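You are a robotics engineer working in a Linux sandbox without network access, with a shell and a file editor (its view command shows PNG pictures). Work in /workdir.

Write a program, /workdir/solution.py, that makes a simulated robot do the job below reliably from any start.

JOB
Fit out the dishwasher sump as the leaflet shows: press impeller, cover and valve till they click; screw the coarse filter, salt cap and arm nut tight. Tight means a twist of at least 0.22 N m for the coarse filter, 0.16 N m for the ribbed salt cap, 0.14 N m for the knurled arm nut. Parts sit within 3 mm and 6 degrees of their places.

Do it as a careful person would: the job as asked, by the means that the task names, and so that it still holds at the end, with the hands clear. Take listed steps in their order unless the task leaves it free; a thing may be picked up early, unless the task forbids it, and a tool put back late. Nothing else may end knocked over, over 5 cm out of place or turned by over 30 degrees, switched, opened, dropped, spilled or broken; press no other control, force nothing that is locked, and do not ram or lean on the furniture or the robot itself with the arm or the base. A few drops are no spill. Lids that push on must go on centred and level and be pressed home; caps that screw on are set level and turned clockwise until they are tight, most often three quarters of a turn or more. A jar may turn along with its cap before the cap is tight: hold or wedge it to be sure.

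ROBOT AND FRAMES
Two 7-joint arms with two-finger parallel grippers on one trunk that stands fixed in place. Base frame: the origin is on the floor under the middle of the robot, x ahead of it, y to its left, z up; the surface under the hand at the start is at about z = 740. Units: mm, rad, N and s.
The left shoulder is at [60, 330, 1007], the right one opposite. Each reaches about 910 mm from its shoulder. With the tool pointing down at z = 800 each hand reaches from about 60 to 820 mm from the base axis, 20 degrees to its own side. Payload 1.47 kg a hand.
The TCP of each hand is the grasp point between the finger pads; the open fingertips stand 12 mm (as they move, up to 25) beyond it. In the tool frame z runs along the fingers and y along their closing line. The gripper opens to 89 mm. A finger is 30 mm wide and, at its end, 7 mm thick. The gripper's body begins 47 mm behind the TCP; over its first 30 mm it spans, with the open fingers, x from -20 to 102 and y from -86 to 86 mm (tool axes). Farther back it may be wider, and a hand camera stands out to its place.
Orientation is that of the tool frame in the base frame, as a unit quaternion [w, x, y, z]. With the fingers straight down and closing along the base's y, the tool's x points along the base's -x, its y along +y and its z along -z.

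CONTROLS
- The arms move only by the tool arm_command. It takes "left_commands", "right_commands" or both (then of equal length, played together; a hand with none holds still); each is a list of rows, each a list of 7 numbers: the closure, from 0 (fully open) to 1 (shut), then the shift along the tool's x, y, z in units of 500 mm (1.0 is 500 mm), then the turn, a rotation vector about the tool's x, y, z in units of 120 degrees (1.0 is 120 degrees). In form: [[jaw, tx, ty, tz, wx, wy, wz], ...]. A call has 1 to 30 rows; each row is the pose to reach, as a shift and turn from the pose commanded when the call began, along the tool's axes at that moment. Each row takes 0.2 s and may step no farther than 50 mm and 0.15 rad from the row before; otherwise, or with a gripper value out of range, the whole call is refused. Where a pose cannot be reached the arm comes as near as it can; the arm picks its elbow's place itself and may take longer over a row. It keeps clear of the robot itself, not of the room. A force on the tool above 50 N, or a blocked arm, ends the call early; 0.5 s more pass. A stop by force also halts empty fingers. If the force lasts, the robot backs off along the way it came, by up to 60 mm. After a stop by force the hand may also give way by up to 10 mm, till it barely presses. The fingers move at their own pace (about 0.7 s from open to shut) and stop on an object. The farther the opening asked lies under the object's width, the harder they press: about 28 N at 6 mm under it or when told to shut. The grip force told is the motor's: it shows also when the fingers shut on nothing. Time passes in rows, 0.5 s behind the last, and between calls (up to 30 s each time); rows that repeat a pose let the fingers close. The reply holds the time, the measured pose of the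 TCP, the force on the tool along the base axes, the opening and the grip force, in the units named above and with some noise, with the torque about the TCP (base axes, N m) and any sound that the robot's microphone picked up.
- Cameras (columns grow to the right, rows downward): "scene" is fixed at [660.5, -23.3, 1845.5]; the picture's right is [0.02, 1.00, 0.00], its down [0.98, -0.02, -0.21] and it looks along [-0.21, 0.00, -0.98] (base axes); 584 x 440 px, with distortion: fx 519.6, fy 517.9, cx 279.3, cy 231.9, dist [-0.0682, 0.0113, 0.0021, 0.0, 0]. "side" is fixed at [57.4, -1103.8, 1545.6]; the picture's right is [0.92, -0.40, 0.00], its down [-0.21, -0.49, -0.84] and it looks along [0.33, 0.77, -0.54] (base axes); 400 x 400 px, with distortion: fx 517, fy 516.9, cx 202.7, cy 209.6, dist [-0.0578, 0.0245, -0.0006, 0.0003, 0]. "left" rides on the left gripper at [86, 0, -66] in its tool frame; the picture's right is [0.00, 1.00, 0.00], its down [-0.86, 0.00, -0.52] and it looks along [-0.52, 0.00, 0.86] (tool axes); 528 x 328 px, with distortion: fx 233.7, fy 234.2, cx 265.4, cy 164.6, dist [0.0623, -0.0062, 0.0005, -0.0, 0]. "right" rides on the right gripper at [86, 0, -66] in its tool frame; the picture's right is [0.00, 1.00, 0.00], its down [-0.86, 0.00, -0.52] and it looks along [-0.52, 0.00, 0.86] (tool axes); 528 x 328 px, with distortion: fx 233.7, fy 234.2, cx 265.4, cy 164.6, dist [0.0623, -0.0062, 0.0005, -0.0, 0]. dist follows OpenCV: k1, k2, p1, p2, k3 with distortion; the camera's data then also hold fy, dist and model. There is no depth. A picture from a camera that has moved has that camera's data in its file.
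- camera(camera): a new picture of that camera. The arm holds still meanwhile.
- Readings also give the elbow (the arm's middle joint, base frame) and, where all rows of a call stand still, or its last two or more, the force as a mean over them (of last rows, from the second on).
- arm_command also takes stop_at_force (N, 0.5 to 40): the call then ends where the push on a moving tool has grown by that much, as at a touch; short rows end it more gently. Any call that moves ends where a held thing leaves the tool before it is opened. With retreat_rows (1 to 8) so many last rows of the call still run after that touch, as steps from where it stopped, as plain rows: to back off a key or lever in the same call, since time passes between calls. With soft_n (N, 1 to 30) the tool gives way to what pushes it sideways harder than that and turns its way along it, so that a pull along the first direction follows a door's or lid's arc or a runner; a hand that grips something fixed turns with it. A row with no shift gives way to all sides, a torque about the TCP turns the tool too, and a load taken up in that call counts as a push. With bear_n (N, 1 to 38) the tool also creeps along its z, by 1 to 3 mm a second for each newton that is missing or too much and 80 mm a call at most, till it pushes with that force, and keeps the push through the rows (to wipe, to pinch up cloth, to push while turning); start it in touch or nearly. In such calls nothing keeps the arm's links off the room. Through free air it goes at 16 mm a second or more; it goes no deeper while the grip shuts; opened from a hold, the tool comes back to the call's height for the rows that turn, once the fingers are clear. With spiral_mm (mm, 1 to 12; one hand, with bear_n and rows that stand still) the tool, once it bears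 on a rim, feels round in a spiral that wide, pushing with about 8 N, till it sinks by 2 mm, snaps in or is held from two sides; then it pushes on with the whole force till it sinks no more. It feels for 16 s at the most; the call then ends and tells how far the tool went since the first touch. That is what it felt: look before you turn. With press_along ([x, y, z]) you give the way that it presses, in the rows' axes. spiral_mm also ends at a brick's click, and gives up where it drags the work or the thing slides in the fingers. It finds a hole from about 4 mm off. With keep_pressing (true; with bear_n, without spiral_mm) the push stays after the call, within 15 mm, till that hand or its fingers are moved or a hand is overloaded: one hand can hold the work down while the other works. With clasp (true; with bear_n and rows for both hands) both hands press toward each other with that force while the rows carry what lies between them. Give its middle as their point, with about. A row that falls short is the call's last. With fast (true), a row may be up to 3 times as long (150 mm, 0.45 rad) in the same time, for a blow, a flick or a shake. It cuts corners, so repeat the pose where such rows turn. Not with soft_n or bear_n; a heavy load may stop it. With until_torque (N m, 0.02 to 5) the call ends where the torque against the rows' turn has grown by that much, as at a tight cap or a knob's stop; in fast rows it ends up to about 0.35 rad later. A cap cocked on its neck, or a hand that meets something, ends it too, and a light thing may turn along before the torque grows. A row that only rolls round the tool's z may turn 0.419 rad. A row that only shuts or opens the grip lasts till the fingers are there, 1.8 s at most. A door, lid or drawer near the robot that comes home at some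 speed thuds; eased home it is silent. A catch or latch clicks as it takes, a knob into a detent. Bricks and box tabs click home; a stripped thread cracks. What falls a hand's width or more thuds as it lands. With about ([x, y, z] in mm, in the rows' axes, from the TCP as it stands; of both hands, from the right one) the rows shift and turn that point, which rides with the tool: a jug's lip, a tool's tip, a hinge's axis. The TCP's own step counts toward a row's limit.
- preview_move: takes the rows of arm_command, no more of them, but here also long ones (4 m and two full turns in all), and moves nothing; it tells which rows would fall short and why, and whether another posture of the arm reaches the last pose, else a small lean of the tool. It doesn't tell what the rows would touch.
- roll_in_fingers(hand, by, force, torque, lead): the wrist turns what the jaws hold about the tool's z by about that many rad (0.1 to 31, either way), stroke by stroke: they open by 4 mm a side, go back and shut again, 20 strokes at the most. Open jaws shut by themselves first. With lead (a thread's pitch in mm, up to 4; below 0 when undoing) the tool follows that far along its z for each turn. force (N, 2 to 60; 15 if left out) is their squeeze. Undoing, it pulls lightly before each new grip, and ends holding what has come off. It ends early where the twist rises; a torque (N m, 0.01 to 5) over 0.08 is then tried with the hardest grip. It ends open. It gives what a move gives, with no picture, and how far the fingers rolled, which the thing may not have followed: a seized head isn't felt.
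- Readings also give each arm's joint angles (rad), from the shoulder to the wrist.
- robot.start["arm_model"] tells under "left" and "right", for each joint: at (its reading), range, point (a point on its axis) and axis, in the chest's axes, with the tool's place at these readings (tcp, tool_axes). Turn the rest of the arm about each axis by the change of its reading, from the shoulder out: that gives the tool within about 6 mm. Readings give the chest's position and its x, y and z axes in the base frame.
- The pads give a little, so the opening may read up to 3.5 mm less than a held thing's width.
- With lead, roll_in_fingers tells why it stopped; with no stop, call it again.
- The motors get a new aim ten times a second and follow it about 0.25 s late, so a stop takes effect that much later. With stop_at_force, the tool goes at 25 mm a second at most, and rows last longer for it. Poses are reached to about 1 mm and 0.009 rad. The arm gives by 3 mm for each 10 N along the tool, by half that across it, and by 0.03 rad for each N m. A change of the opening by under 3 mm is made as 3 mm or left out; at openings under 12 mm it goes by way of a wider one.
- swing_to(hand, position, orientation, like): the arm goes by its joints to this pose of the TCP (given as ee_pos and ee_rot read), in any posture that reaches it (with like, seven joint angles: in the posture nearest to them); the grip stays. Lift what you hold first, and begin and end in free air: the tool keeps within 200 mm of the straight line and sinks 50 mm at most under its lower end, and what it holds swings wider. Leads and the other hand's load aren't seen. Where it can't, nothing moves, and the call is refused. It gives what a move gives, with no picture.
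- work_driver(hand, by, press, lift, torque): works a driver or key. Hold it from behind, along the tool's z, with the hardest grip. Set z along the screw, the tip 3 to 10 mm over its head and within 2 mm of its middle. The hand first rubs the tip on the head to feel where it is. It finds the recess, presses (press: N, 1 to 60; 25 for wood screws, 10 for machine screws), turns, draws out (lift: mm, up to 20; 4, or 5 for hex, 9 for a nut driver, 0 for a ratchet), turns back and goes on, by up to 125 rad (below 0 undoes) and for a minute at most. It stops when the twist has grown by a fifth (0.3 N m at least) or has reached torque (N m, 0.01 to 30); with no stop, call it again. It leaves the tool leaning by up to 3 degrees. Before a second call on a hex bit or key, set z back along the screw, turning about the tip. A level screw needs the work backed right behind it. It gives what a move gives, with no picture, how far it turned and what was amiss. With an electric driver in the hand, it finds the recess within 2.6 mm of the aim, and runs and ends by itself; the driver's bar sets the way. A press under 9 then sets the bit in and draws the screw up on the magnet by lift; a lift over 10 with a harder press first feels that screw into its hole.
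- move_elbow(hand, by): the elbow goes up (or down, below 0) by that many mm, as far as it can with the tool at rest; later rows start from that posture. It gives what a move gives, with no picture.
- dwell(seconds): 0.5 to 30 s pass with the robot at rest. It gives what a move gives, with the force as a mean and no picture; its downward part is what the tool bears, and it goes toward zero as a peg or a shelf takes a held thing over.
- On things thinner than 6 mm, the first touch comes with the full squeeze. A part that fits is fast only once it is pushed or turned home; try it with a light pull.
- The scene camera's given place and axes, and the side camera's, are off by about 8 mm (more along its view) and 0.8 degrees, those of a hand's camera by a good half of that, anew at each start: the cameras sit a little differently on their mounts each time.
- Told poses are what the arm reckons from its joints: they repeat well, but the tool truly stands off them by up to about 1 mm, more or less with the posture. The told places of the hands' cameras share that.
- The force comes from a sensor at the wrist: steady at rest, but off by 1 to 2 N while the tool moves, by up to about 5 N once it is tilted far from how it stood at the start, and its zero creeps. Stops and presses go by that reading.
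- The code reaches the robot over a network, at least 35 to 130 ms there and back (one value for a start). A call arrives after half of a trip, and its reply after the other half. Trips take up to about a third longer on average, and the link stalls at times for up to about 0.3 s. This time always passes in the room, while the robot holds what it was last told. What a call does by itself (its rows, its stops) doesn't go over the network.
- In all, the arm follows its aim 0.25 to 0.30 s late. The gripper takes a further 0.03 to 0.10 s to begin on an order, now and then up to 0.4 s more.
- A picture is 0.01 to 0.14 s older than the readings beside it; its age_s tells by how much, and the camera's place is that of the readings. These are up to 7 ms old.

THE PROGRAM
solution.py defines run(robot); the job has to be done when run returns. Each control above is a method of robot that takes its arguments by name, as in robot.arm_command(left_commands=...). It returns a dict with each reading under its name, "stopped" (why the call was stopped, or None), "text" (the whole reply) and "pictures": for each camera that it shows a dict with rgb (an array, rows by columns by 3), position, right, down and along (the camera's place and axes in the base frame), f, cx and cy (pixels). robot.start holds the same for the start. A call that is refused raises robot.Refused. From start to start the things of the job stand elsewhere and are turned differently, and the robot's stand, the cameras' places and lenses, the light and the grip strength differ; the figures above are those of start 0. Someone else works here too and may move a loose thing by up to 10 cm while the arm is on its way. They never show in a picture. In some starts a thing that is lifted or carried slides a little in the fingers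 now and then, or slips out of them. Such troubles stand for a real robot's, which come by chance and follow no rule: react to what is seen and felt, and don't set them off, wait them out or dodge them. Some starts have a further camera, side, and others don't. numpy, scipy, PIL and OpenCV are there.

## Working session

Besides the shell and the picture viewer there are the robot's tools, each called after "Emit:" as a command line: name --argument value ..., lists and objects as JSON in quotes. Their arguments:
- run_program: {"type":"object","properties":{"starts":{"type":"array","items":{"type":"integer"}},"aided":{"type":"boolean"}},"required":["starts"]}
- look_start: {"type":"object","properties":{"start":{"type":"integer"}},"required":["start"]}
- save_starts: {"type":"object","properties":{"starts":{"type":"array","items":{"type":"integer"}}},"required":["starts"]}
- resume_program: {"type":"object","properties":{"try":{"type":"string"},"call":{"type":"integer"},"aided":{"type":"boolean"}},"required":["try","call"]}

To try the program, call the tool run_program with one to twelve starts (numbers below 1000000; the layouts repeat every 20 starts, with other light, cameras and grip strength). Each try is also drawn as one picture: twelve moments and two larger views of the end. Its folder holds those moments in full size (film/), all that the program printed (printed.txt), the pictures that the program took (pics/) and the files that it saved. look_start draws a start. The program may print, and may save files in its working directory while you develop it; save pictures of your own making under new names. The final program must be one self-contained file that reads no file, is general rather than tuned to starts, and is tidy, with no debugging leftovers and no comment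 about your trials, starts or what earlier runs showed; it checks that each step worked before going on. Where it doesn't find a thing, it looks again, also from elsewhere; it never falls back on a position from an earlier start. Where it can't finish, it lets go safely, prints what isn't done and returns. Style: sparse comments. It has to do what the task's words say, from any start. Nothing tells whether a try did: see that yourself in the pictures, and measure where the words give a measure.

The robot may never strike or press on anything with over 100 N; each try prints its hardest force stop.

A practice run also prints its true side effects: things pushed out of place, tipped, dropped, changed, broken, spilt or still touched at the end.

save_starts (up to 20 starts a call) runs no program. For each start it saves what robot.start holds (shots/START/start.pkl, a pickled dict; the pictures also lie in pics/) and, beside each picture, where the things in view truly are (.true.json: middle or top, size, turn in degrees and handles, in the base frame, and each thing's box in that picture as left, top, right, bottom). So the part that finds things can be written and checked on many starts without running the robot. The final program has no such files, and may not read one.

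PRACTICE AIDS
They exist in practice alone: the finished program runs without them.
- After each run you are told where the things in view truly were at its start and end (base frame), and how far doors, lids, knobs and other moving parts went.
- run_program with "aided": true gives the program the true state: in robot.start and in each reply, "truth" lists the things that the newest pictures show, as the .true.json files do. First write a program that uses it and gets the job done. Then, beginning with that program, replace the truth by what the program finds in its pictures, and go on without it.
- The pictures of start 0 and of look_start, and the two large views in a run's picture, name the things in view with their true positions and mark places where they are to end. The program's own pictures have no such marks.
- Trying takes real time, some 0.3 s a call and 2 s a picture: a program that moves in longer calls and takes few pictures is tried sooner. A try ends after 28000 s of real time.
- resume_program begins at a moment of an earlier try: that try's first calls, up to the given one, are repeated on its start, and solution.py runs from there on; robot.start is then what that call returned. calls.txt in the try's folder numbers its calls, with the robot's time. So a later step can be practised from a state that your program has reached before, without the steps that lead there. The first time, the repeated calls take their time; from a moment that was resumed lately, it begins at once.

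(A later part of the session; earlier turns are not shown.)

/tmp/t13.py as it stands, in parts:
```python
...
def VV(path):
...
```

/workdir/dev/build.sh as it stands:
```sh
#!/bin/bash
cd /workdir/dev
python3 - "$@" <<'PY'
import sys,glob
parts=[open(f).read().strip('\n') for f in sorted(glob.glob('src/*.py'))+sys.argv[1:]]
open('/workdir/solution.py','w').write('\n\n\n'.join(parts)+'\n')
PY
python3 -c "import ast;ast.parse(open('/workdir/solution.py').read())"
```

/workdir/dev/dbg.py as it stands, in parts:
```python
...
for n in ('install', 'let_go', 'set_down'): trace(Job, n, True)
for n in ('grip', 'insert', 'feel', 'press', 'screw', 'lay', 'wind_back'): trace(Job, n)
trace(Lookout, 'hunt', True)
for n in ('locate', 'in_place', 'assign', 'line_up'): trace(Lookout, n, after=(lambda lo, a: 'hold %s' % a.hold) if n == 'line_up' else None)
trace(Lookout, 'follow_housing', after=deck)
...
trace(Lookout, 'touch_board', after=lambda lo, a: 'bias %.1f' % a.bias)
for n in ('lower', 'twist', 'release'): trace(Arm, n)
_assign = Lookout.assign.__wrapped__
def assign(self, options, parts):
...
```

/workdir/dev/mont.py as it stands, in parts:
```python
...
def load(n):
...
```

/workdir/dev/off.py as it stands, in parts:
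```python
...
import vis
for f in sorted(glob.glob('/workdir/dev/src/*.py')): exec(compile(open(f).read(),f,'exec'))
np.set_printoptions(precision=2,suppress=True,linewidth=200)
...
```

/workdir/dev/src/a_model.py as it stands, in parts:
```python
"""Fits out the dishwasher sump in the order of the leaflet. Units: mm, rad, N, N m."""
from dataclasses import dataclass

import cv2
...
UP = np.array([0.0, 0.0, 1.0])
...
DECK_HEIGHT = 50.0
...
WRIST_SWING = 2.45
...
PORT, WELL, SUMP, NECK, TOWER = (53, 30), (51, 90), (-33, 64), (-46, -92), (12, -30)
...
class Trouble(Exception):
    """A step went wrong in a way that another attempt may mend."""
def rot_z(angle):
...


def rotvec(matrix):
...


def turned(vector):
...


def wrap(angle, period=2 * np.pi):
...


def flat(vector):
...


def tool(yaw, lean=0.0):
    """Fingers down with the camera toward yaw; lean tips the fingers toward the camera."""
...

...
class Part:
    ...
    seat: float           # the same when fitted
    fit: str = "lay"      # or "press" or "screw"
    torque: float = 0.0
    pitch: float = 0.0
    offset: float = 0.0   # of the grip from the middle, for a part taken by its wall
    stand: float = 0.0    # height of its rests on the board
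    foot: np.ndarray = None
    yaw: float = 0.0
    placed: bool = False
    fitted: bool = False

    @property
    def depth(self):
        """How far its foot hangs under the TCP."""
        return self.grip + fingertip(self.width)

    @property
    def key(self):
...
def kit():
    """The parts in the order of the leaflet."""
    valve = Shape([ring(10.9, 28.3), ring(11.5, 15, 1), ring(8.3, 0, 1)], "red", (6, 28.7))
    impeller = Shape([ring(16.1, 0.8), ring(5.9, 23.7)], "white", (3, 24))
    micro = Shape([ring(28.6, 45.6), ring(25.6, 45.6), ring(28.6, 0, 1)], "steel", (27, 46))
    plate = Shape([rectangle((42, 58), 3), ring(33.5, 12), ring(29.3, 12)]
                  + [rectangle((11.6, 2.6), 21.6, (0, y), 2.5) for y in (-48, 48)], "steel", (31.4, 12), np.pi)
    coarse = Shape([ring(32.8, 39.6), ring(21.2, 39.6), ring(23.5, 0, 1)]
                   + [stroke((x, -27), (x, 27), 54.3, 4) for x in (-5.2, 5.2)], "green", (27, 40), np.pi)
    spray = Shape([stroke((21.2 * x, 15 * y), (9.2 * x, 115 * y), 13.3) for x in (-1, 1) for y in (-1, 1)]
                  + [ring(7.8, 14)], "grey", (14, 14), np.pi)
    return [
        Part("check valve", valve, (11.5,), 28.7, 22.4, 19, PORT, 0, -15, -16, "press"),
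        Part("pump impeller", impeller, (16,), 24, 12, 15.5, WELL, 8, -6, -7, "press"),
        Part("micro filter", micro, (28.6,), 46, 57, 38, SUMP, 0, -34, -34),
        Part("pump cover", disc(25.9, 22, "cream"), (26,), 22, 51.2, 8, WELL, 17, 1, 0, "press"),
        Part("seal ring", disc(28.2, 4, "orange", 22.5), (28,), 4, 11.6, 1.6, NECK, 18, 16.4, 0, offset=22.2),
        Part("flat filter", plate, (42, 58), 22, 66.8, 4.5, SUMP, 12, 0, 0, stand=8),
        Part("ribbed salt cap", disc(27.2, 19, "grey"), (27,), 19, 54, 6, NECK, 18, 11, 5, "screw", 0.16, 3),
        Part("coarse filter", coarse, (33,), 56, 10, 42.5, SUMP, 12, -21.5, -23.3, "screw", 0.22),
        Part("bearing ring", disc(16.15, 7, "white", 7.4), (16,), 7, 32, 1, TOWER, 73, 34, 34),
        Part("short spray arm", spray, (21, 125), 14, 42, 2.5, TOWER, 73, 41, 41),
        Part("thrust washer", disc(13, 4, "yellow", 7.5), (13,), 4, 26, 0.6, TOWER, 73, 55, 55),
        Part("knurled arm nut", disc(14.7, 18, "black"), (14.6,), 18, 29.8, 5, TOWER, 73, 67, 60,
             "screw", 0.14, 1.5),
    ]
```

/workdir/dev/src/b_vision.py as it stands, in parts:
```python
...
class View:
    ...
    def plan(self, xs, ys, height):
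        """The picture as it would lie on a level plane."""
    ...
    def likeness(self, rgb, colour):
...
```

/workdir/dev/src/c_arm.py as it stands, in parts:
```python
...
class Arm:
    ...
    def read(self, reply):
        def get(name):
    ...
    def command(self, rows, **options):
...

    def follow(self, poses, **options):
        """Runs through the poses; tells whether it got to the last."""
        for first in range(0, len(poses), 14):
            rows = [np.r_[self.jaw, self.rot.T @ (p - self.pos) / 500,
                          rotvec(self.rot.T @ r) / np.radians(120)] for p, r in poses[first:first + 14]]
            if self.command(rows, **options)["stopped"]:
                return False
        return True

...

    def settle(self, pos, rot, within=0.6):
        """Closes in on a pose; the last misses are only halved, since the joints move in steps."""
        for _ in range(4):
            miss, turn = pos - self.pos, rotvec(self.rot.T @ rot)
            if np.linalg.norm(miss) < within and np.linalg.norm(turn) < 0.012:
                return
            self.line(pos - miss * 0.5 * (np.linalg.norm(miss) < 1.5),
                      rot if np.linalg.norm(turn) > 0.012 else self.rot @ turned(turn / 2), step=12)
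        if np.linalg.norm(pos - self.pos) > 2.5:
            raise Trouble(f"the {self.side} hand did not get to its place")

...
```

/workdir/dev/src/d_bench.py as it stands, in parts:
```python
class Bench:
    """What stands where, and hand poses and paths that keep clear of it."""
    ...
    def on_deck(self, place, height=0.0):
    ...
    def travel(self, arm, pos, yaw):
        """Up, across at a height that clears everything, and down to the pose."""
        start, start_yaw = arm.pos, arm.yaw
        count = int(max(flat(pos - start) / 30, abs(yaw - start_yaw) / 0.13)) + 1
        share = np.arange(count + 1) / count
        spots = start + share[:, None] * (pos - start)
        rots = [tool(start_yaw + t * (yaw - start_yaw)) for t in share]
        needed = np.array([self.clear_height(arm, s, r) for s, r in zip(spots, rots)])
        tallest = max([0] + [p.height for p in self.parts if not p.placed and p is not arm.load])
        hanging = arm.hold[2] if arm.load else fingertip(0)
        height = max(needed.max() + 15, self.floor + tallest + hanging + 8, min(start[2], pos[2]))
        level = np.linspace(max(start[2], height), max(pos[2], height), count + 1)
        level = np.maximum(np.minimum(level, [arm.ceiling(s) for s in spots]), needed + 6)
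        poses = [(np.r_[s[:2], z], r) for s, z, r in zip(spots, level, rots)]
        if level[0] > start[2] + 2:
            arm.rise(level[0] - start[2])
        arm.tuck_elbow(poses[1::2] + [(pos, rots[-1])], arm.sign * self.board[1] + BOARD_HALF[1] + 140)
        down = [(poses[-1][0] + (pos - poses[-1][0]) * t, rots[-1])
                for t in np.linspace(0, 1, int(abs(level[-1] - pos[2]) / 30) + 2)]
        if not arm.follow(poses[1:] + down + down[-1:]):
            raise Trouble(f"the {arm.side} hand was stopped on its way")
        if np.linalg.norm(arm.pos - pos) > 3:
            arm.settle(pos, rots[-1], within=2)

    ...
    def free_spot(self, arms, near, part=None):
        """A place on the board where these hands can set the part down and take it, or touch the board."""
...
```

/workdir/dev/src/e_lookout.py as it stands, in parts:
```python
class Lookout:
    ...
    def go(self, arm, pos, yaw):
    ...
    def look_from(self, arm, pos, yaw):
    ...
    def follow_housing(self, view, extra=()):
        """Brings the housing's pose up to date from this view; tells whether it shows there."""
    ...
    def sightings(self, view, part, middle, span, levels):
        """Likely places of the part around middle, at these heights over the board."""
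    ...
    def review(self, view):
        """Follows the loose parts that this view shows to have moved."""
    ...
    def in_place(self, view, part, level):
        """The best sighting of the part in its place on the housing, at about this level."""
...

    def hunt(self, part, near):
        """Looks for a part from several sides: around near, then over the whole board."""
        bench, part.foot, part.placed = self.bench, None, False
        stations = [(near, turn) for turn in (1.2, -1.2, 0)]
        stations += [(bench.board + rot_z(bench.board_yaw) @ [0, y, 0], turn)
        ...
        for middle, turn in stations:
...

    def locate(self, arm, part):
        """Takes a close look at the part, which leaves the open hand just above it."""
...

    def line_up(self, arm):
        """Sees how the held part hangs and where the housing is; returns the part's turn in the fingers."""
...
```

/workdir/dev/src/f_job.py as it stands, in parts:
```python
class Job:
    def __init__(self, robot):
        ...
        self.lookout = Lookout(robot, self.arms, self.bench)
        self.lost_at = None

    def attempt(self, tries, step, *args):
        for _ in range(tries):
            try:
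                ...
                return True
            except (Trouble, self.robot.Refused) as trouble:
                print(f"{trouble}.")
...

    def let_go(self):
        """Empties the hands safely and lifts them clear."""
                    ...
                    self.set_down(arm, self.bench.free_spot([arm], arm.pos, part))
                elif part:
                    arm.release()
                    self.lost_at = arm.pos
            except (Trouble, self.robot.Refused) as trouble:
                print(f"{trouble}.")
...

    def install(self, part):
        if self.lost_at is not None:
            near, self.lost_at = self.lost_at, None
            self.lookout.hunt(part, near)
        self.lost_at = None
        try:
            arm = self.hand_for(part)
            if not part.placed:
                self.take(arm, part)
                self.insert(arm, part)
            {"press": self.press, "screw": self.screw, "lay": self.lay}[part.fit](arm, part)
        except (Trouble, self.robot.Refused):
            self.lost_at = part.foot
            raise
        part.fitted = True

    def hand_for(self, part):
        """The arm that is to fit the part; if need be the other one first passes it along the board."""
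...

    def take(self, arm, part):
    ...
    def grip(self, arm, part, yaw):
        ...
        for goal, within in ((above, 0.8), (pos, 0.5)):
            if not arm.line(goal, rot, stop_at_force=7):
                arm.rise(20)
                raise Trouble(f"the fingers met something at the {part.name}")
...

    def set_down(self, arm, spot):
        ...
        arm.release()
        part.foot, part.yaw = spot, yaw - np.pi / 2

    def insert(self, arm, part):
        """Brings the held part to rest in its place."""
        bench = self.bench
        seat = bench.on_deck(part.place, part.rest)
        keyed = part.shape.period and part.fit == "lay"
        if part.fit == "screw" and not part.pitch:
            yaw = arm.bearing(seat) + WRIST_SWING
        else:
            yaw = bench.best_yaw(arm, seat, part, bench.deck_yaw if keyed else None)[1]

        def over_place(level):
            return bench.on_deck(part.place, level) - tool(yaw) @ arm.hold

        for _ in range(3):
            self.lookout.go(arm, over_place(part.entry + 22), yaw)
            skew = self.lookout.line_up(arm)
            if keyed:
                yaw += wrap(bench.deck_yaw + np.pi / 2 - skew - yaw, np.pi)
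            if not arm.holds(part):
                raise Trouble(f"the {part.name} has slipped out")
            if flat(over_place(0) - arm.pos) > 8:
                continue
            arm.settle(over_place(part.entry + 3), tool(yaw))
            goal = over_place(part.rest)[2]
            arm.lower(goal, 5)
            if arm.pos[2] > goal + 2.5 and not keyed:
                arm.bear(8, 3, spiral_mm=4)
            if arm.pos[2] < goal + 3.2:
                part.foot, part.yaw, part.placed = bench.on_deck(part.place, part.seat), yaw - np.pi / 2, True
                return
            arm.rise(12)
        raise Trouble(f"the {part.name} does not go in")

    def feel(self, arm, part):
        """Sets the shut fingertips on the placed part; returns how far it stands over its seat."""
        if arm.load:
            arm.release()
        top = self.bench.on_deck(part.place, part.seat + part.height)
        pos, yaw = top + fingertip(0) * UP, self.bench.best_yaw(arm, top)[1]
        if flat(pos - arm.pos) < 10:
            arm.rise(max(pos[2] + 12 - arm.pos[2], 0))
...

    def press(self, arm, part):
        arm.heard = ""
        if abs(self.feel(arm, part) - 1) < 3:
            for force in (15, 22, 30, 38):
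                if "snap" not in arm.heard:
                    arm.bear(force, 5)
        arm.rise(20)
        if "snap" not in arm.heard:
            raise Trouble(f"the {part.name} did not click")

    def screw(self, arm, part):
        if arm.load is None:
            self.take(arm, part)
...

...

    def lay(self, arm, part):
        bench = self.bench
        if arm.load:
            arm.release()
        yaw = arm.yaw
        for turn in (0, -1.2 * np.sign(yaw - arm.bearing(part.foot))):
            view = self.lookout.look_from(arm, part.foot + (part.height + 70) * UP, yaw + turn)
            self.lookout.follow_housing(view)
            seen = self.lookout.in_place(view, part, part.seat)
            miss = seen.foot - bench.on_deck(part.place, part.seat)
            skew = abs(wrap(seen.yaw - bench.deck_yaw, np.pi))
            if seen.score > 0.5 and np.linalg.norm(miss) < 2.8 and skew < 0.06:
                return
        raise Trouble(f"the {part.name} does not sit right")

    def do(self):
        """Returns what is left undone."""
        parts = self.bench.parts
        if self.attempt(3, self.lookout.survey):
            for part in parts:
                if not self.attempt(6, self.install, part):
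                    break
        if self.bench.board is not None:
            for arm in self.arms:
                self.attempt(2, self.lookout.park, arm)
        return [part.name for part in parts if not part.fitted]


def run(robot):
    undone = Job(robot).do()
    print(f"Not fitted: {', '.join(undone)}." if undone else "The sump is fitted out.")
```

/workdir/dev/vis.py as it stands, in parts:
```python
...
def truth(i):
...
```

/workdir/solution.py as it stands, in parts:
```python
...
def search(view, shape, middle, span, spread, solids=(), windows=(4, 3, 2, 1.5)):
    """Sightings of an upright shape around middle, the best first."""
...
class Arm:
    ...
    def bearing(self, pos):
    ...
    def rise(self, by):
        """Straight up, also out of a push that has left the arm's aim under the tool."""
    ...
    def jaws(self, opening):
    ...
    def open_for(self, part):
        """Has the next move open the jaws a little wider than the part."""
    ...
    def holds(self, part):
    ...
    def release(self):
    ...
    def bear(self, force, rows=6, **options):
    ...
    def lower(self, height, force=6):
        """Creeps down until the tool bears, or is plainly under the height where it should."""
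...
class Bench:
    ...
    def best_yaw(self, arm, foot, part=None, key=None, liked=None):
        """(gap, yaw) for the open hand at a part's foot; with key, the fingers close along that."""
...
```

View /tmp/c02.png

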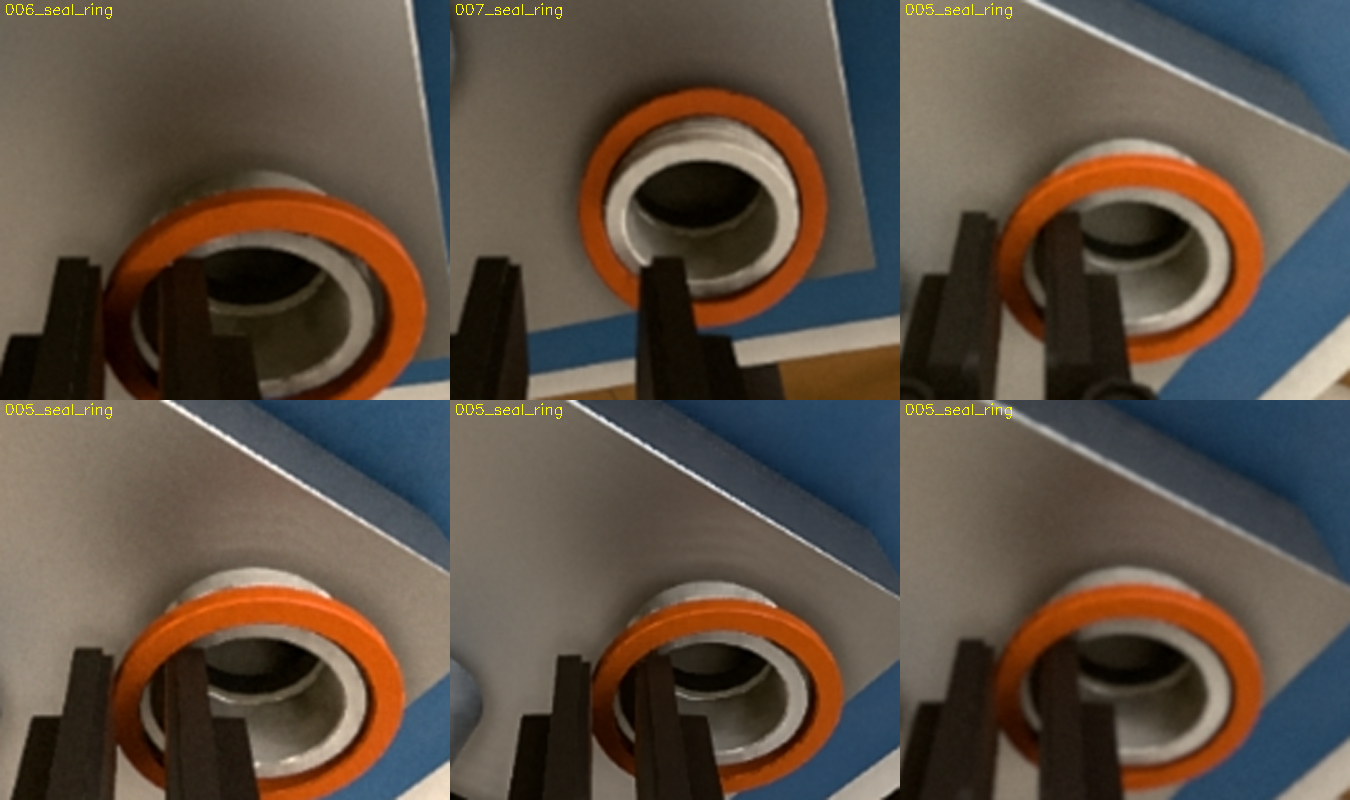

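```bash
cd /workdir/dev
python3 - <<'E'
import re
def sub(f, a, b):
    s=open(f).read(); assert s.count(a)==1,(f,a,s.count(a)); open(f,'w').write(s.replace(a,b))
f='src/c_arm.py'
s=open(f).read()
i=s.index('    def follow(self'); j=s.index('    def settle(self')
s=s[:i]+'''    def follow(self, poses, step=35.0, **options):
        """Runs through the poses in rows no longer than step; tells whether it got to the last."""
        poses = poses + poses[-1:]
        for _ in range(12):
            path = [(self.pos, self.rot)]
            for goal, axes in poses:
                (pos, rot), turn = path[-1], rotvec(path[-1][1].T @ axes)
                count = int(max(np.linalg.norm(goal - pos) / step, np.linalg.norm(turn) / 0.14)) + 1
                path += [(pos + (goal - pos) * t, rot @ turned(turn * t)) for t in np.arange(1, count + 1) / count]
            rows = [np.r_[self.jaw, self.rot.T @ (p - self.pos) / 500, rotvec(self.rot.T @ r) / np.radians(120)]
                    for p, r in path[1:15]]
            stopped, poses = self.command(rows, **options)["stopped"], path[15:]
            if stopped and (self.load or "left the tool" not in stopped):
                return False
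            if stopped:
                poses = path[min(range(len(rows) + 1), key=lambda k: np.linalg.norm(path[k][0] - self.pos)):]
            if not poses:
                return True
        return False

    def line(self, pos, rot=None, **options):
        return self.follow([(pos, self.rot if rot is None else rot)], **options)

    def nudge(self, way, force, steps, unloaded):
        """Small steps along way until the tool pushes with the force; it yields to what pushes it aside."""
        for _ in range(steps):
            felt = self.force - unloaded
            if -felt @ way > force:
                return
            self.line(self.pos + 0.8 * way + 0.15 * (felt - (felt @ way) * way))

'''+s[j:]
open(f,'w').write(s)

f='src/d_bench.py'
sub(f,'''        down = [(poses[-1][0] + (pos - poses[-1][0]) * t, rots[-1])
                for t in np.linspace(0, 1, int(abs(level[-1] - pos[2]) / 30) + 2)]
        if not arm.follow(poses[1:] + down + down[-1:]):''','''        if not arm.follow(poses[1:] + poses[-1:] + [(pos, rots[-1])]):''')

f='src/a_model.py'
sub(f,'11.6, 1.6, NECK, 18, 16.4, 0','11.6, 0.8, NECK, 18, 16.4, 0')
sub(f,'''    placed: bool = False
''','''    lost_at: np.ndarray = None
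    placed: bool = False
''')
E
cat > /tmp/t14.py <<'E'
import sys; sys.path.insert(0,'/tmp')
from t13 import *
for f in sorted(glob.glob('/workdir/runs/01[0-3]_*/*seal_ring.pkl')):
    p=pickle.load(open(f,'rb'))
    if 'camera_axes' not in p or p['load']: continue
    v=VV(f); t=v.truth.get('seal ring'); b=Bench(kit()); b.deck=v.p['bench']['deck']; b.deck_yaw=v.p['bench']['deck_yaw']
    c=b.on_deck(NECK)
    if not t or flat(np.array(t['centre'])-c)>10: continue
    grid = np.arange(-42, 43.0)
    rgb, usable = v.plan(c[0] + grid, c[1] + grid, c[2] + 2)
    radii = np.hypot(*np.meshgrid(grid, grid))[usable & (v.likeness(rgb, "orange") > 0.3)]
    print(f[14:], t['tilt'], len(radii), '%.2f %.2f'%(np.mean(np.abs(radii-25.3)>7),np.mean(np.abs(radii-25.3)>5.5)), v.tool_pos-c)
E
python3 /tmp/t14.py
```

```text
010_start20/011_seal_ring.pkl 0 665 0.00 0.00 [-0.06  1.16 73.39]
010_start24/011_seal_ring.pkl 27 1004 0.23 0.27 [ 0.56 -0.27 73.75]
010_start24/012_seal_ring.pkl 27 1029 0.28 0.33 [ 1.71  0.05 74.66]
010_start24/013_seal_ring.pkl 27 1315 0.20 0.31 [  0.5    0.61 139.64]
010_start24/014_seal_ring.pkl 27 1017 0.27 0.35 [-4.34  7.65 72.  ]
010_start24/015_seal_ring.pkl 27 1285 0.13 0.23 [ -4.39   7.82 140.24]
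010_start24/016_seal_ring.pkl 27 953 0.29 0.37 [-2.89  7.34 70.47]
010_start24/017_seal_ring.pkl 27 1292 0.16 0.27 [ -3.19   6.83 140.36]
010_start24/018_seal_ring.pkl 27 767 0.39 0.50 [ -3.9    7.77 139.62]
010_start24/019_seal_ring.pkl 27 1085 0.20 0.33 [ -3.62   7.93 140.01]
010_start24/020_seal_ring.pkl 27 0 nan nan [  46.83 -187.78  140.35]
010_start24/021_seal_ring.pkl 27 1360 0.34 0.42 [  48.3  -188.82  138.97]
010_start24/022_seal_ring.pkl 27 711 0.60 0.67 [ 46.96  91.27 139.52]
010_start24/023_seal_ring.pkl 27 992 0.24 0.39 [ 48.46  91.62 139.77]
010_start24/024_seal_ring.pkl 27 0 nan nan [ 46.35 372.34 140.03]
010_start24/025_seal_ring.pkl 27 0 nan nan [ 47.19 371.15 139.6 ]
013_start41/006_seal_ring.pkl 0 642 0.00 0.00 [19.91  8.68 74.33]
013_start45/006_seal_ring.pkl 0 677 0.00 0.00 [18.48 10.02 73.95]
013_start46/006_seal_ring.pkl 0 672 0.00 0.00 [17.27  8.16 75.45]
013_start47/007_seal_ring.pkl 20 1213 0.31 0.40 [ 8.35 18.23 74.62]
013_start48/006_seal_ring.pkl 0 687 0.00 0.00 [17.66 11.38 76.23]
013_start51/006_seal_ring.pkl 0 683 0.00 0.00 [18.26  8.61 71.65]
numpy/_core/fromnumeric.py:3860: RuntimeWarning: Mean of empty slice.
  return _methods._mean(a, axis=axis, dtype=dtype,
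numpy/_core/_methods.py:144: RuntimeWarning: invalid value encountered in scalar divide
  ret = ret.dtype.type(ret / rcount)
```

```bash
cd /workdir/dev; python3 - <<'E'
def sub(f, a, b):
    s=open(f).read(); assert s.count(a)==1,(f,a,s.count(a)); open(f,'w').write(s.replace(a,b))
def between(f, a, b, new):
    s=open(f).read(); i=s.index(a); j=s.index(b,i) if b else len(s); open(f,'w').write(s[:i]+new+s[j:])
f='src/e_lookout.py'
between(f,'    def hunt(self','    def locate(self','''    def sits(self, view, part):
        """Whether the view shows the laid part right in its place."""
        seat = self.bench.on_deck(part.place, part.seat)
        if part.offset:
            grid = np.arange(-42, 43.0)
            rgb, usable = view.plan(seat[0] + grid, seat[1] + grid, seat[2] + part.height / 2)
            radii = np.hypot(grid, grid[:, None])[usable & (view.likeness(rgb, part.shape.colour) > 0.3)]
            return len(radii) > 200 and np.mean(np.abs(radii - flat(part.shape.patch[0])) > 7) < 0.06
        seen = self.in_place(view, part, part.seat)
        part.play = (seen.foot - seat) * (1, 1, 0)
        return (seen.score > 0.5 and np.linalg.norm(seen.foot - seat) < 2.8
                and abs(wrap(seen.yaw - self.bench.deck_yaw, np.pi)) < 0.06)

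    def hunt(self, part, near):
        """Looks for a part from several sides: around near, then over the whole board."""
        bench, part.placed = self.bench, False
        stations = [(near, turn) for turn in (1.2, -1.2, 0)]
        stations += [(bench.board + rot_z(bench.board_yaw) @ [0, y, 0], turn)
                     for y in (-280, 0, 280) for turn in (-1.5, 1.5)]
        for middle, turn in stations:
            arm = min(self.arms, key=lambda a: flat(middle - a.shoulder))
            pos, arm.jaw, part.foot = np.r_[middle[:2], bench.floor + 190], 0.0, None
            view = self.look_from(arm, pos, arm.bearing(pos) + arm.sign * turn)
            self.review(view)
            if flat(middle - bench.deck) < 200 and self.follow_housing(view):
                seen = self.in_place(view, part, min(part.rest, part.seat + 7))
                part.placed = self.sits(view, part) if part.fit == "lay" else seen.score > 0.6
                if part.placed or seen.score > 0.6 and not part.offset:
                    part.foot, part.yaw = seen.foot, seen.yaw
                    return
            if not self.assign(self.sightings(view, part, middle, (200, 200), {0, part.stand, DECK_HEIGHT}), [part]):
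                with suppress(Trouble):
                    return self.locate(arm, part)
        part.foot = None
        raise Trouble(f"the {part.name} is not to be seen")

''')
sub('src/a_model.py','from dataclasses import dataclass\n','from contextlib import suppress\nfrom dataclasses import dataclass\n')
sub('src/a_model.py','''    lost_at: np.ndarray = None
''','''    play: np.ndarray = None     # how far it was seen beside the middle of its place
    lost_at: np.ndarray = None  # where to look for it after a mishap
''')
f='src/f_job.py'
sub(f,'''        self.lost_at = None

    def attempt''','''
    def attempt''')
between(f,'                elif part:','            except (Trouble','''                elif part:
                    part.lost_at = arm.pos
                    arm.release()
''')
between(f,'    def install(self','    def hand_for','''    def install(self, part):
        if part.lost_at is not None:
            self.lookout.hunt(part, part.lost_at)
        try:
            arm = self.hand_for(part)
            if not part.placed:
                self.take(arm, part)
                self.insert(arm, part)
            {"press": self.press, "screw": self.screw, "lay": self.lay}[part.fit](arm, part)
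        except (Trouble, self.robot.Refused):
            part.lost_at = part.foot
            raise
        part.fitted, part.lost_at = True, None

''')
sub(f,'''            if not arm.line(goal, rot, stop_at_force=7):
''','''            if not arm.line(goal, rot, stop_at_force=7) and arm.pos[2] > goal[2] + 1.5:
''')
sub(f,'''        part.foot, part.yaw = spot, yaw - np.pi / 2
''','''        part.foot, part.yaw, part.lost_at = spot, yaw - np.pi / 2, None
''')
between(f,'    def insert(self','    def feel(','''    def insert(self, arm, part):
        """Brings the held part to rest in its place."""
        bench, arm.heard = self.bench, ""
        seat = bench.on_deck(part.place, part.rest)
        keyed = part.shape.period and part.fit == "lay"
        if part.fit == "screw" and not part.pitch:
            yaw = arm.bearing(seat) + WRIST_SWING
        else:
            yaw = bench.best_yaw(arm, seat, part, bench.deck_yaw if keyed else None)[1]
        aside = sum(p.play for p in bench.parts if p.fitted and p.place == SUMP and part.stand) * 0.7

        def over_place(level):
            return bench.on_deck(part.place, level) + aside - tool(yaw) @ arm.hold

        for _ in range(3):
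            self.lookout.go(arm, over_place(part.entry + 22), yaw)
            skew = self.lookout.line_up(arm)
            if keyed:
                yaw += wrap(bench.deck_yaw + np.pi / 2 - skew - yaw, np.pi)
            if not arm.holds(part):
                raise Trouble(f"the {part.name} has slipped out")
            if flat(over_place(0) - arm.pos) > 8:
                continue
            goal = over_place(part.rest)[2]
            if part.offset:
                self.hook(arm, part, yaw)
            else:
                arm.settle(over_place(part.entry + 3), tool(yaw))
                arm.lower(goal, 5)
                if arm.pos[2] > goal + 2.5 and not keyed:
                    arm.bear(8, 3, spiral_mm=4)
            if part.offset or arm.pos[2] < goal + 3.2:
                part.foot, part.yaw, part.placed = bench.on_deck(part.place, part.seat), yaw - np.pi / 2, True
                return
            arm.rise(12)
        raise Trouble(f"the {part.name} does not go in")

    def hook(self, arm, part, yaw):
        """Hangs the ring's free side behind the neck and draws it snug, so that all of it drops clear."""
        rot, away = tool(yaw) @ turned([0.12, 0, 0]), tool(yaw)[:, 1]
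        pos = self.bench.on_deck(part.place, part.entry) + 2.5 * away - rot @ arm.hold
        arm.settle(pos + 7 * UP, rot, 1.5)
        unloaded = arm.force
        arm.settle(pos - 0.5 * UP, rot)
        for way, force, steps in ((-away, 2, 9), (-UP, 3, 5), (-away, 3, 3), (-UP, 3, 2)):
            arm.nudge(way, force, steps, unloaded)
        arm.load = None
        arm.jaws(part.width + 8)

''')
between(f,'    def press(self','    def screw(','''    def press(self, arm, part):
        if abs(self.feel(arm, part) - 1) < 3:
            for force in (15, 22, 30, 38):
                if "snap" not in arm.heard:
                    arm.bear(force, 5)
            if "snap" not in arm.heard:
                arm.line(arm.pos - 2.5 * UP)
        arm.rise(20)
        if "snap" not in arm.heard:
            raise Trouble(f"the {part.name} did not click")

''')
between(f,'    def lay(self','    def do(self','''    def lay(self, arm, part):
        if arm.load:
            arm.release()
        yaw = arm.yaw
        for turn in (0, -1.2 * np.sign(yaw - arm.bearing(part.foot))):
            view = self.lookout.look_from(arm, part.foot + (part.height + 70) * UP, yaw + turn)
            self.lookout.follow_housing(view)
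            if self.lookout.sits(view, part):
                return
        raise Trouble(f"the {part.name} does not sit right")

    def square_up(self, part):
        """Turns the spray arm back along the housing if fitting the nut has swung it."""
        bench, lookout = self.bench, self.lookout
        arm = self.hand_for(part)
        for _ in range(3):
            yaw = bench.best_yaw(arm, part.foot, part, bench.deck_yaw)[1]
            arm.open_for(part)
            view = lookout.look_from(arm, part.foot + 130 * UP, yaw)
            lookout.follow_housing(view)
            seen = search(view, part.shape, part.foot, (2, 2), (2, 2, 2, 0, 0, part.shape.spin))[0]
            if seen.score < 0.4:
                break
            part.yaw, skew = seen.yaw, wrap(seen.yaw - bench.deck_yaw, np.pi)
            if abs(skew) < 0.045:
                return
            self.grip(arm, part, bench.best_yaw(arm, part.foot, part, part.yaw)[1])
            arm.line(arm.pos, tool(arm.yaw - skew))
            arm.release()
        raise Trouble(f"the {part.name} does not lie along the housing")

''')
sub(f,'''                    break
        if self.bench.board''','''                    break
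            else:
                spray = next(part for part in parts if part.name == "short spray arm")
                spray.fitted = self.attempt(2, self.square_up, spray)
        if self.bench.board''')
f='dbg.py'
sub(f,"'lay', 'wind_back')","'lay', 'wind_back', 'hook', 'square_up')")
sub(f,"('lower', 'twist', 'release')","('lower', 'twist', 'release', 'nudge')")
sub(f,"('locate', 'in_place', 'assign', 'line_up')","('locate', 'in_place', 'assign', 'line_up', 'sits')")
E
sed -n 1,45p src/f_job.py; ./build.sh dbg.py; python3 -m pyflakes /workdir/solution.py 2>&1 | head; nproc; free -g
```

```text
class Job:
    def __init__(self, robot):
        self.robot = robot
        self.arms = [Arm(robot, "left"), Arm(robot, "right")]
        self.bench = Bench(kit())
        self.lookout = Lookout(robot, self.arms, self.bench)

    def attempt(self, tries, step, *args):
        for _ in range(tries):
            try:
                step(*args)
                return True
            except (Trouble, self.robot.Refused) as trouble:
                print(f"{trouble}.")
                self.let_go()
        return False

    def let_go(self):
        """Empties the hands safely and lifts them clear."""
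        for arm in self.arms:
            part = arm.load
            try:
                if part and arm.holds(part) and not part.placed:
                    self.set_down(arm, self.bench.free_spot([arm], arm.pos, part))
                elif part:
                    part.lost_at = arm.pos
                    arm.release()
            except (Trouble, self.robot.Refused) as trouble:
                print(f"{trouble}.")
                arm.load = None
                arm.jaws(part.width + 10)

    def install(self, part):
        if part.lost_at is not None:
            self.lookout.hunt(part, part.lost_at)
        try:
            arm = self.hand_for(part)
            if not part.placed:
                self.take(arm, part)
                self.insert(arm, part)
            {"press": self.press, "screw": self.screw, "lay": self.lay}[part.fit](arm, part)
        except (Trouble, self.robot.Refused):
            part.lost_at = part.foot
            raise
        part.fitted, part.lost_at = True, None
python3.13: No module named pyflakes
2
               total        used        free      shared  buff/cache   available
Mem:               3           0           3           0           0           3
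Swap:              0           0           0
```

```bash
cd /workdir/dev; python3 - <<'E'
def sub(f, a, b):
    s=open(f).read(); assert s.count(a)==1,(f,a,s.count(a)); open(f,'w').write(s.replace(a,b))
def between(f, a, b, new):
    s=open(f).read(); i=s.index(a); j=s.index(b,i) if b else len(s); open(f,'w').write(s[:i]+new+s[j:])
f='src/f_job.py'
between(f,'    def let_go','    def install','''    def let_go(self):
        """Empties the hands safely."""
        for arm in self.arms:
            part = arm.load
            if part is None:
                continue
            if arm.opening > 2 and not part.placed:
                with suppress(Trouble, self.robot.Refused):
                    self.set_down(arm, self.bench.free_spot([arm], arm.pos, part))
            arm.load, part.lost_at = None, arm.pos
            arm.jaws(part.width + 10)

''')
sub(f,"part.foot, part.yaw, part.lost_at = spot, yaw - np.pi / 2, None","part.foot, part.yaw = spot, yaw - np.pi / 2")
E
cat > ed.py <<'E'
def sub(f, a, b):
    s=open(f).read(); assert s.count(a)==1,(f,a,s.count(a)); open(f,'w').write(s.replace(a,b))
def between(f, a, b, new):
    s=open(f).read(); i=s.index(a); j=s.index(b,i) if b else len(s); open(f,'w').write(s[:i]+new+s[j:])
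A,B,C,D,E,F=['/workdir/dev/src/'+n+'.py' for n in ('a_model','b_vision','c_arm','d_bench','e_lookout','f_job')]
E
./build.sh dbg.py; df -h /workdir /tmp | cat; du -sh /workdir/runs
```

```text
Filesystem      Size  Used Avail Use% Mounted on
/dev/vda        252G  2.2G   79G   3% /
/dev/vda        252G  2.2G   79G   3% /
728M	/workdir/runs
```

Emit:
run_program --starts '[42,44,49,57]' --aided true

```text
start 42: the program ran to its end; ended at 998 s after 462 calls; force stops 0; side effects: none; picture: runs/014_start42/film.png
truly, at the start (base frame, mm): micro filter middle [563.0, 185.0, 785.0], turned -90.0 degrees; flat filter middle [698.0, 230.0, 781.0], turned -90.0 degrees; seal ring middle [553.0, -215.0, 764.0], turned -90.0 degrees; bearing ring middle [638.0, -215.0, 765.0], turned -90.0 degrees; short spray arm middle [638.0, -390.0, 769.0], turned 0.0 degrees; thrust washer middle [638.0, -295.0, 764.0], turned -90.0 degrees; pump impeller middle [728.0, 355.0, 774.0], turned -90.0 degrees; pump cover middle [643.0, 355.0, 773.0], turned -90.0 degrees; check valve middle [563.0, 355.0, 776.0], turned -90.0 degrees; coarse filter middle [563.0, 275.0, 790.0], turned -90.0 degrees; ribbed salt cap middle [553.0, -305.0, 771.0], turned -90.0 degrees; knurled arm nut middle [713.0, -255.0, 771.0], turned -90.0 degrees; sump housing middle [638.0, -26.0, 823.0], turned -90.0 degrees; sump kit board middle [638.0, -15.0, 755.0], turned -90.0 degrees
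truly, at the end (base frame, mm): micro filter middle [604.0, 49.0, 801.0], turned -102.0 degrees; flat filter middle [604.0, 49.0, 823.0], turned -90.0 degrees; seal ring middle [592.0, -107.0, 814.0], turned -95.0 degrees; bearing ring middle [650.0, -45.0, 849.0], turned -79.0 degrees; short spray arm middle [650.0, -45.0, 860.0], turned 90.0 degrees; thrust washer middle [650.0, -44.0, 869.0], turned -83.0 degrees; pump impeller middle [689.0, 75.0, 817.0], turned -70.0 degrees; pump cover middle [689.0, 75.0, 823.0], turned 170.0 degrees; check valve middle [690.0, 15.0, 811.0], turned -90.0 degrees; coarse filter middle [605.0, 49.0, 817.0], turned 115.0 degrees; ribbed salt cap middle [591.0, -107.0, 826.0], turned -79.0 degrees; knurled arm nut middle [649.0, -45.0, 881.0], turned -86.0 degrees; sump housing middle [637.0, -26.0, 823.0], turned -90.0 degrees; sump kit board middle [638.0, -15.0, 755.0], turned -90.0 degrees
the coarse filter is not to be seen.
the coarse filter is not to be seen.
the pump impeller has slid in the fingers.
the short spray arm does not lie along the housing.
the short spray arm does not lie along the housing.
undone 1 ['short spray arm']

start 44: the program ran to its end; ended at 830 s after 389 calls; force stops 0; side effects: none; picture: runs/014_start44/film.png
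truly, at the start (base frame, mm): micro filter middle [563.0, 85.0, 785.0], turned -90.0 degrees; flat filter middle [698.0, 130.0, 781.0], turned -90.0 degrees; seal ring middle [553.0, -315.0, 764.0], turned -90.0 degrees; bearing ring middle [638.0, -315.0, 765.0], turned -90.0 degrees; short spray arm middle [638.0, -490.0, 769.0], turned 0.0 degrees; thrust washer middle [638.0, -395.0, 764.0], turned -90.0 degrees; pump impeller middle [728.0, 255.0, 774.0], turned -90.0 degrees; pump cover middle [643.0, 255.0, 773.0], turned -90.0 degrees; check valve middle [563.0, 255.0, 776.0], turned -90.0 degrees; coarse filter middle [563.0, 175.0, 790.0], turned -90.0 degrees; ribbed salt cap middle [553.0, -405.0, 771.0], turned -90.0 degrees; knurled arm nut middle [713.0, -355.0, 771.0], turned -90.0 degrees; sump housing middle [638.0, -126.0, 823.0], turned -90.0 degrees; sump kit board middle [638.0, -115.0, 755.0], turned -90.0 degrees
truly, at the end (base frame, mm): micro filter middle [604.0, -50.0, 801.0], turned -85.0 degrees; flat filter middle [604.0, -51.0, 823.0], turned -90.0 degrees; seal ring middle [591.0, -206.0, 814.0], turned -95.0 degrees; bearing ring middle [649.0, -145.0, 849.0], turned -89.0 degrees; short spray arm middle [650.0, -145.0, 860.0], turned 90.0 degrees; thrust washer middle [650.0, -145.0, 869.0], turned -96.0 degrees; pump impeller middle [689.0, -25.0, 817.0], turned -115.0 degrees; pump cover middle [689.0, -25.0, 823.0], turned 7.0 degrees; check valve middle [691.0, -85.0, 811.0], turned -27.0 degrees; coarse filter middle [605.0, -51.0, 817.0], turned 108.0 degrees; ribbed salt cap middle [591.0, -207.0, 826.0], turned -77.0 degrees; knurled arm nut middle [649.0, -145.0, 881.0], turned -80.0 degrees; sump housing middle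 [638.0, -126.0, 823.0], turned -90.0 degrees; sump kit board middle [638.0, -115.0, 755.0], turned -90.0 degrees; sump leaflet middle [916.0, -35.0, 873.0], turned -92.0 degrees
the short spray arm does not lie along the housing.
the short spray arm does not lie along the housing.
undone 1 ['short spray arm']

start 49: the program ran to its end; ended at 803 s after 384 calls; force stops 0; side effects: none; picture: runs/014_start49/film.png
truly, at the start (base frame, mm): micro filter middle [413.0, 185.0, 785.0], turned -90.0 degrees; flat filter middle [548.0, 230.0, 781.0], turned -90.0 degrees; seal ring middle [403.0, -215.0, 764.0], turned -90.0 degrees; bearing ring middle [488.0, -215.0, 765.0], turned -90.0 degrees; short spray arm middle [488.0, -390.0, 769.0], turned 0.0 degrees; thrust washer middle [488.0, -295.0, 764.0], turned -90.0 degrees; pump impeller middle [578.0, 355.0, 774.0], turned -90.0 degrees; pump cover middle [493.0, 355.0, 773.0], turned -90.0 degrees; check valve middle [413.0, 355.0, 776.0], turned -90.0 degrees; coarse filter middle [413.0, 275.0, 790.0], turned -90.0 degrees; ribbed salt cap middle [403.0, -305.0, 771.0], turned -90.0 degrees; knurled arm nut middle [563.0, -255.0, 771.0], turned -90.0 degrees; sump housing middle [488.0, -26.0, 823.0], turned -90.0 degrees; sump kit board middle [488.0, -15.0, 755.0], turned -90.0 degrees
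truly, at the end (base frame, mm): micro filter middle [455.0, 49.0, 801.0], turned -88.0 degrees; flat filter middle [455.0, 49.0, 823.0], turned -91.0 degrees; seal ring middle [442.0, -107.0, 814.0], turned -133.0 degrees; bearing ring middle [499.0, -45.0, 849.0], turned -88.0 degrees; short spray arm middle [499.0, -46.0, 860.0], turned -92.0 degrees; thrust washer middle [499.0, -45.0, 869.0], turned -93.0 degrees; pump impeller middle [539.0, 75.0, 817.0], turned -90.0 degrees; pump cover middle [539.0, 75.0, 823.0], turned -47.0 degrees; check valve middle [540.0, 15.0, 811.0], turned -98.0 degrees; coarse filter middle [455.0, 49.0, 817.0], turned 109.0 degrees; ribbed salt cap middle [441.0, -107.0, 826.0], turned -88.0 degrees; knurled arm nut middle [499.0, -45.0, 881.0], turned -93.0 degrees; sump housing middle [487.0, -26.0, 823.0], turned -90.0 degrees; sump kit board middle [488.0, -15.0, 755.0], turned -90.0 degrees; sump leaflet middle [818.0, -87.0, 873.0], turned -87.0 degrees
the right hand was stopped as it rose.
the short spray arm does not go in.
the short spray arm is not where it was.
undone 0 []

start 57: the program ran to its end; ended at 714 s after 332 calls; force stops 0; side effects: none; picture: runs/014_start57/film.png
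truly, at the start (base frame, mm): micro filter middle [363.0, 85.0, 785.0], turned -90.0 degrees; flat filter middle [498.0, 130.0, 781.0], turned -90.0 degrees; seal ring middle [353.0, -315.0, 764.0], turned -90.0 degrees; bearing ring middle [438.0, -315.0, 765.0], turned -90.0 degrees; short spray arm middle [438.0, -490.0, 769.0], turned 0.0 degrees; thrust washer middle [438.0, -395.0, 764.0], turned -90.0 degrees; pump impeller middle [528.0, 255.0, 774.0], turned -90.0 degrees; pump cover middle [443.0, 255.0, 773.0], turned -90.0 degrees; check valve middle [363.0, 255.0, 776.0], turned -90.0 degrees; coarse filter middle [363.0, 175.0, 790.0], turned -90.0 degrees; ribbed salt cap middle [353.0, -405.0, 771.0], turned -90.0 degrees; knurled arm nut middle [513.0, -355.0, 771.0], turned -90.0 degrees; sump housing middle [438.0, -126.0, 823.0], turned -90.0 degrees; sump kit board middle [438.0, -115.0, 755.0], turned -90.0 degrees
truly, at the end (base frame, mm): micro filter middle [405.0, -51.0, 801.0], turned -85.0 degrees; flat filter middle [405.0, -51.0, 823.0], turned -90.0 degrees; seal ring middle [391.0, -206.0, 814.0], turned -87.0 degrees; bearing ring middle [449.0, -145.0, 849.0], turned -97.0 degrees; short spray arm middle [449.0, -145.0, 860.0], turned 89.0 degrees; thrust washer middle [450.0, -144.0, 869.0], turned -85.0 degrees; pump impeller middle [489.0, -25.0, 817.0], turned -83.0 degrees; pump cover middle [489.0, -25.0, 823.0], turned -134.0 degrees; check valve middle [491.0, -85.0, 811.0], turned -90.0 degrees; coarse filter middle [405.0, -50.0, 817.0], turned 95.0 degrees; ribbed salt cap middle [391.0, -206.0, 826.0], turned -78.0 degrees; knurled arm nut middle [449.0, -144.0, 881.0], turned -88.0 degrees; sump housing middle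 [437.0, -125.0, 823.0], turned -90.0 degrees; sump kit board middle [438.0, -115.0, 755.0], turned -90.0 degrees; sump leaflet middle [764.0, -166.0, 873.0], turned -84.0 degrees
the fingers missed the pump impeller.
undone 0 []
```

```bash
cd /workdir/runs; c(){ sed 's/  */ /g; s/\[ /[/g; s/ \]/]/g' | cut -c1-210; }; echo == 42; sed -n '1,/> install check/p' 014_start42/log.txt | grep -v "< calibrate\|follow_housing" | c | head -50
```

```text
== 42
 15 look 001_start
 22 look 002_start
 28 look 003_start
 37 look 004_start
 45 look 005_start
 50 look 006_start
 50 assign ['check valve@[-74.8 369.9 -46.2] 0', 'pump impeller@[88.4 370.9 -48.3] 0', 'micro filter@[-73.4 201.8 -47.7] 0', 'pump cover@[3.9 370.5 -47.8] 0', 'seal ring@[-85.1 -199.2 -51.] 0', 'flat filter@[59
 50 > hunt coarse filter [640. -15. 762.]
 56 look 007_start
 56 < in_place coarse filter -21.50 -> seen [-32.5 62.2 -23.2] score 0.09 (0.89 0.29 0.02) tilt 2.4 yaw 122.1 
 56 assign [] left ['coarse filter']
 62 look 008_start
 62 < in_place coarse filter -21.50 -> seen [-34.1 63.1 -20.] score 0.08 (0.92 0.20 0.03) tilt 1.6 yaw 128.8 
 62 assign [] left ['coarse filter']
 67 look 009_start
 67 < in_place coarse filter -21.50 -> seen [-32.2 64.7 -21.6] score 0.08 (0.90 0.23 0.02) tilt 2.2 yaw 149.2 
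 67 assign [] left ['coarse filter']
 71 look 010_start
 71 assign [] left ['coarse filter']
 79 look 011_start
 79 assign [] left ['coarse filter']
 87 look 012_start
 87 < in_place coarse filter -21.50 -> seen [-32.8 64.7 -20.1] score 0.04 (0.84 0.10 0.03) tilt 0.9 yaw 154.5 
 87 assign [] left ['coarse filter']
 95 look 013_start
 95 assign [] left ['check valve']
 95 < in_place coarse filter -21.50 -> seen [-32.5 62.7 -21.6] score 0.08 (0.89 0.26 0.02) tilt 3.4 yaw 101.2 
 95 assign [] left ['coarse filter']
 108 look 014_start
 108 assign [] left ['coarse filter']
 115 look 015_start
 115 assign [] left ['coarse filter']
 115 X hunt Trouble('the coarse filter is not to be seen')
 115 > let_go
 115 < let_go -> 
 126 look 016_start
 134 look 017_start
 138 look 018_start
 148 look 019_start
 156 look 020_start
 161 look 021_start
 161 assign ['check valve@[-74.7 369.6 -46.] 0', 'pump impeller@[88.7 370.4 -48.5] 0', 'micro filter@[-73.2 201.2 -47.4] 0', 'pump cover@[4.1 370.2 -47.4] 0', 'seal ring@[-85.2 -198.8 -51.5] 0', 'flat filter@[5
 161 > hunt coarse filter [640. -15. 762.]
 167 look 022_start
 167 assign ['seal ring@[-86.5 -202.7 -51.2] 0'] left []
 167 < in_place coarse filter -21.50 -> seen [-32.3 62.3 -23.1] score 0.09 (0.89 0.29 0.02) tilt 2.3 yaw 121.5 
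 167 assign [] left ['coarse filter']
 174 look 023_start
 174 < in_place coarse filter -21.50 -> seen [-34. 62.9 -19.6] score 0.08 (0.92 0.21 0.03) tilt 1.7 yaw 51.4 
 174 assign [] left ['coarse filter']
```

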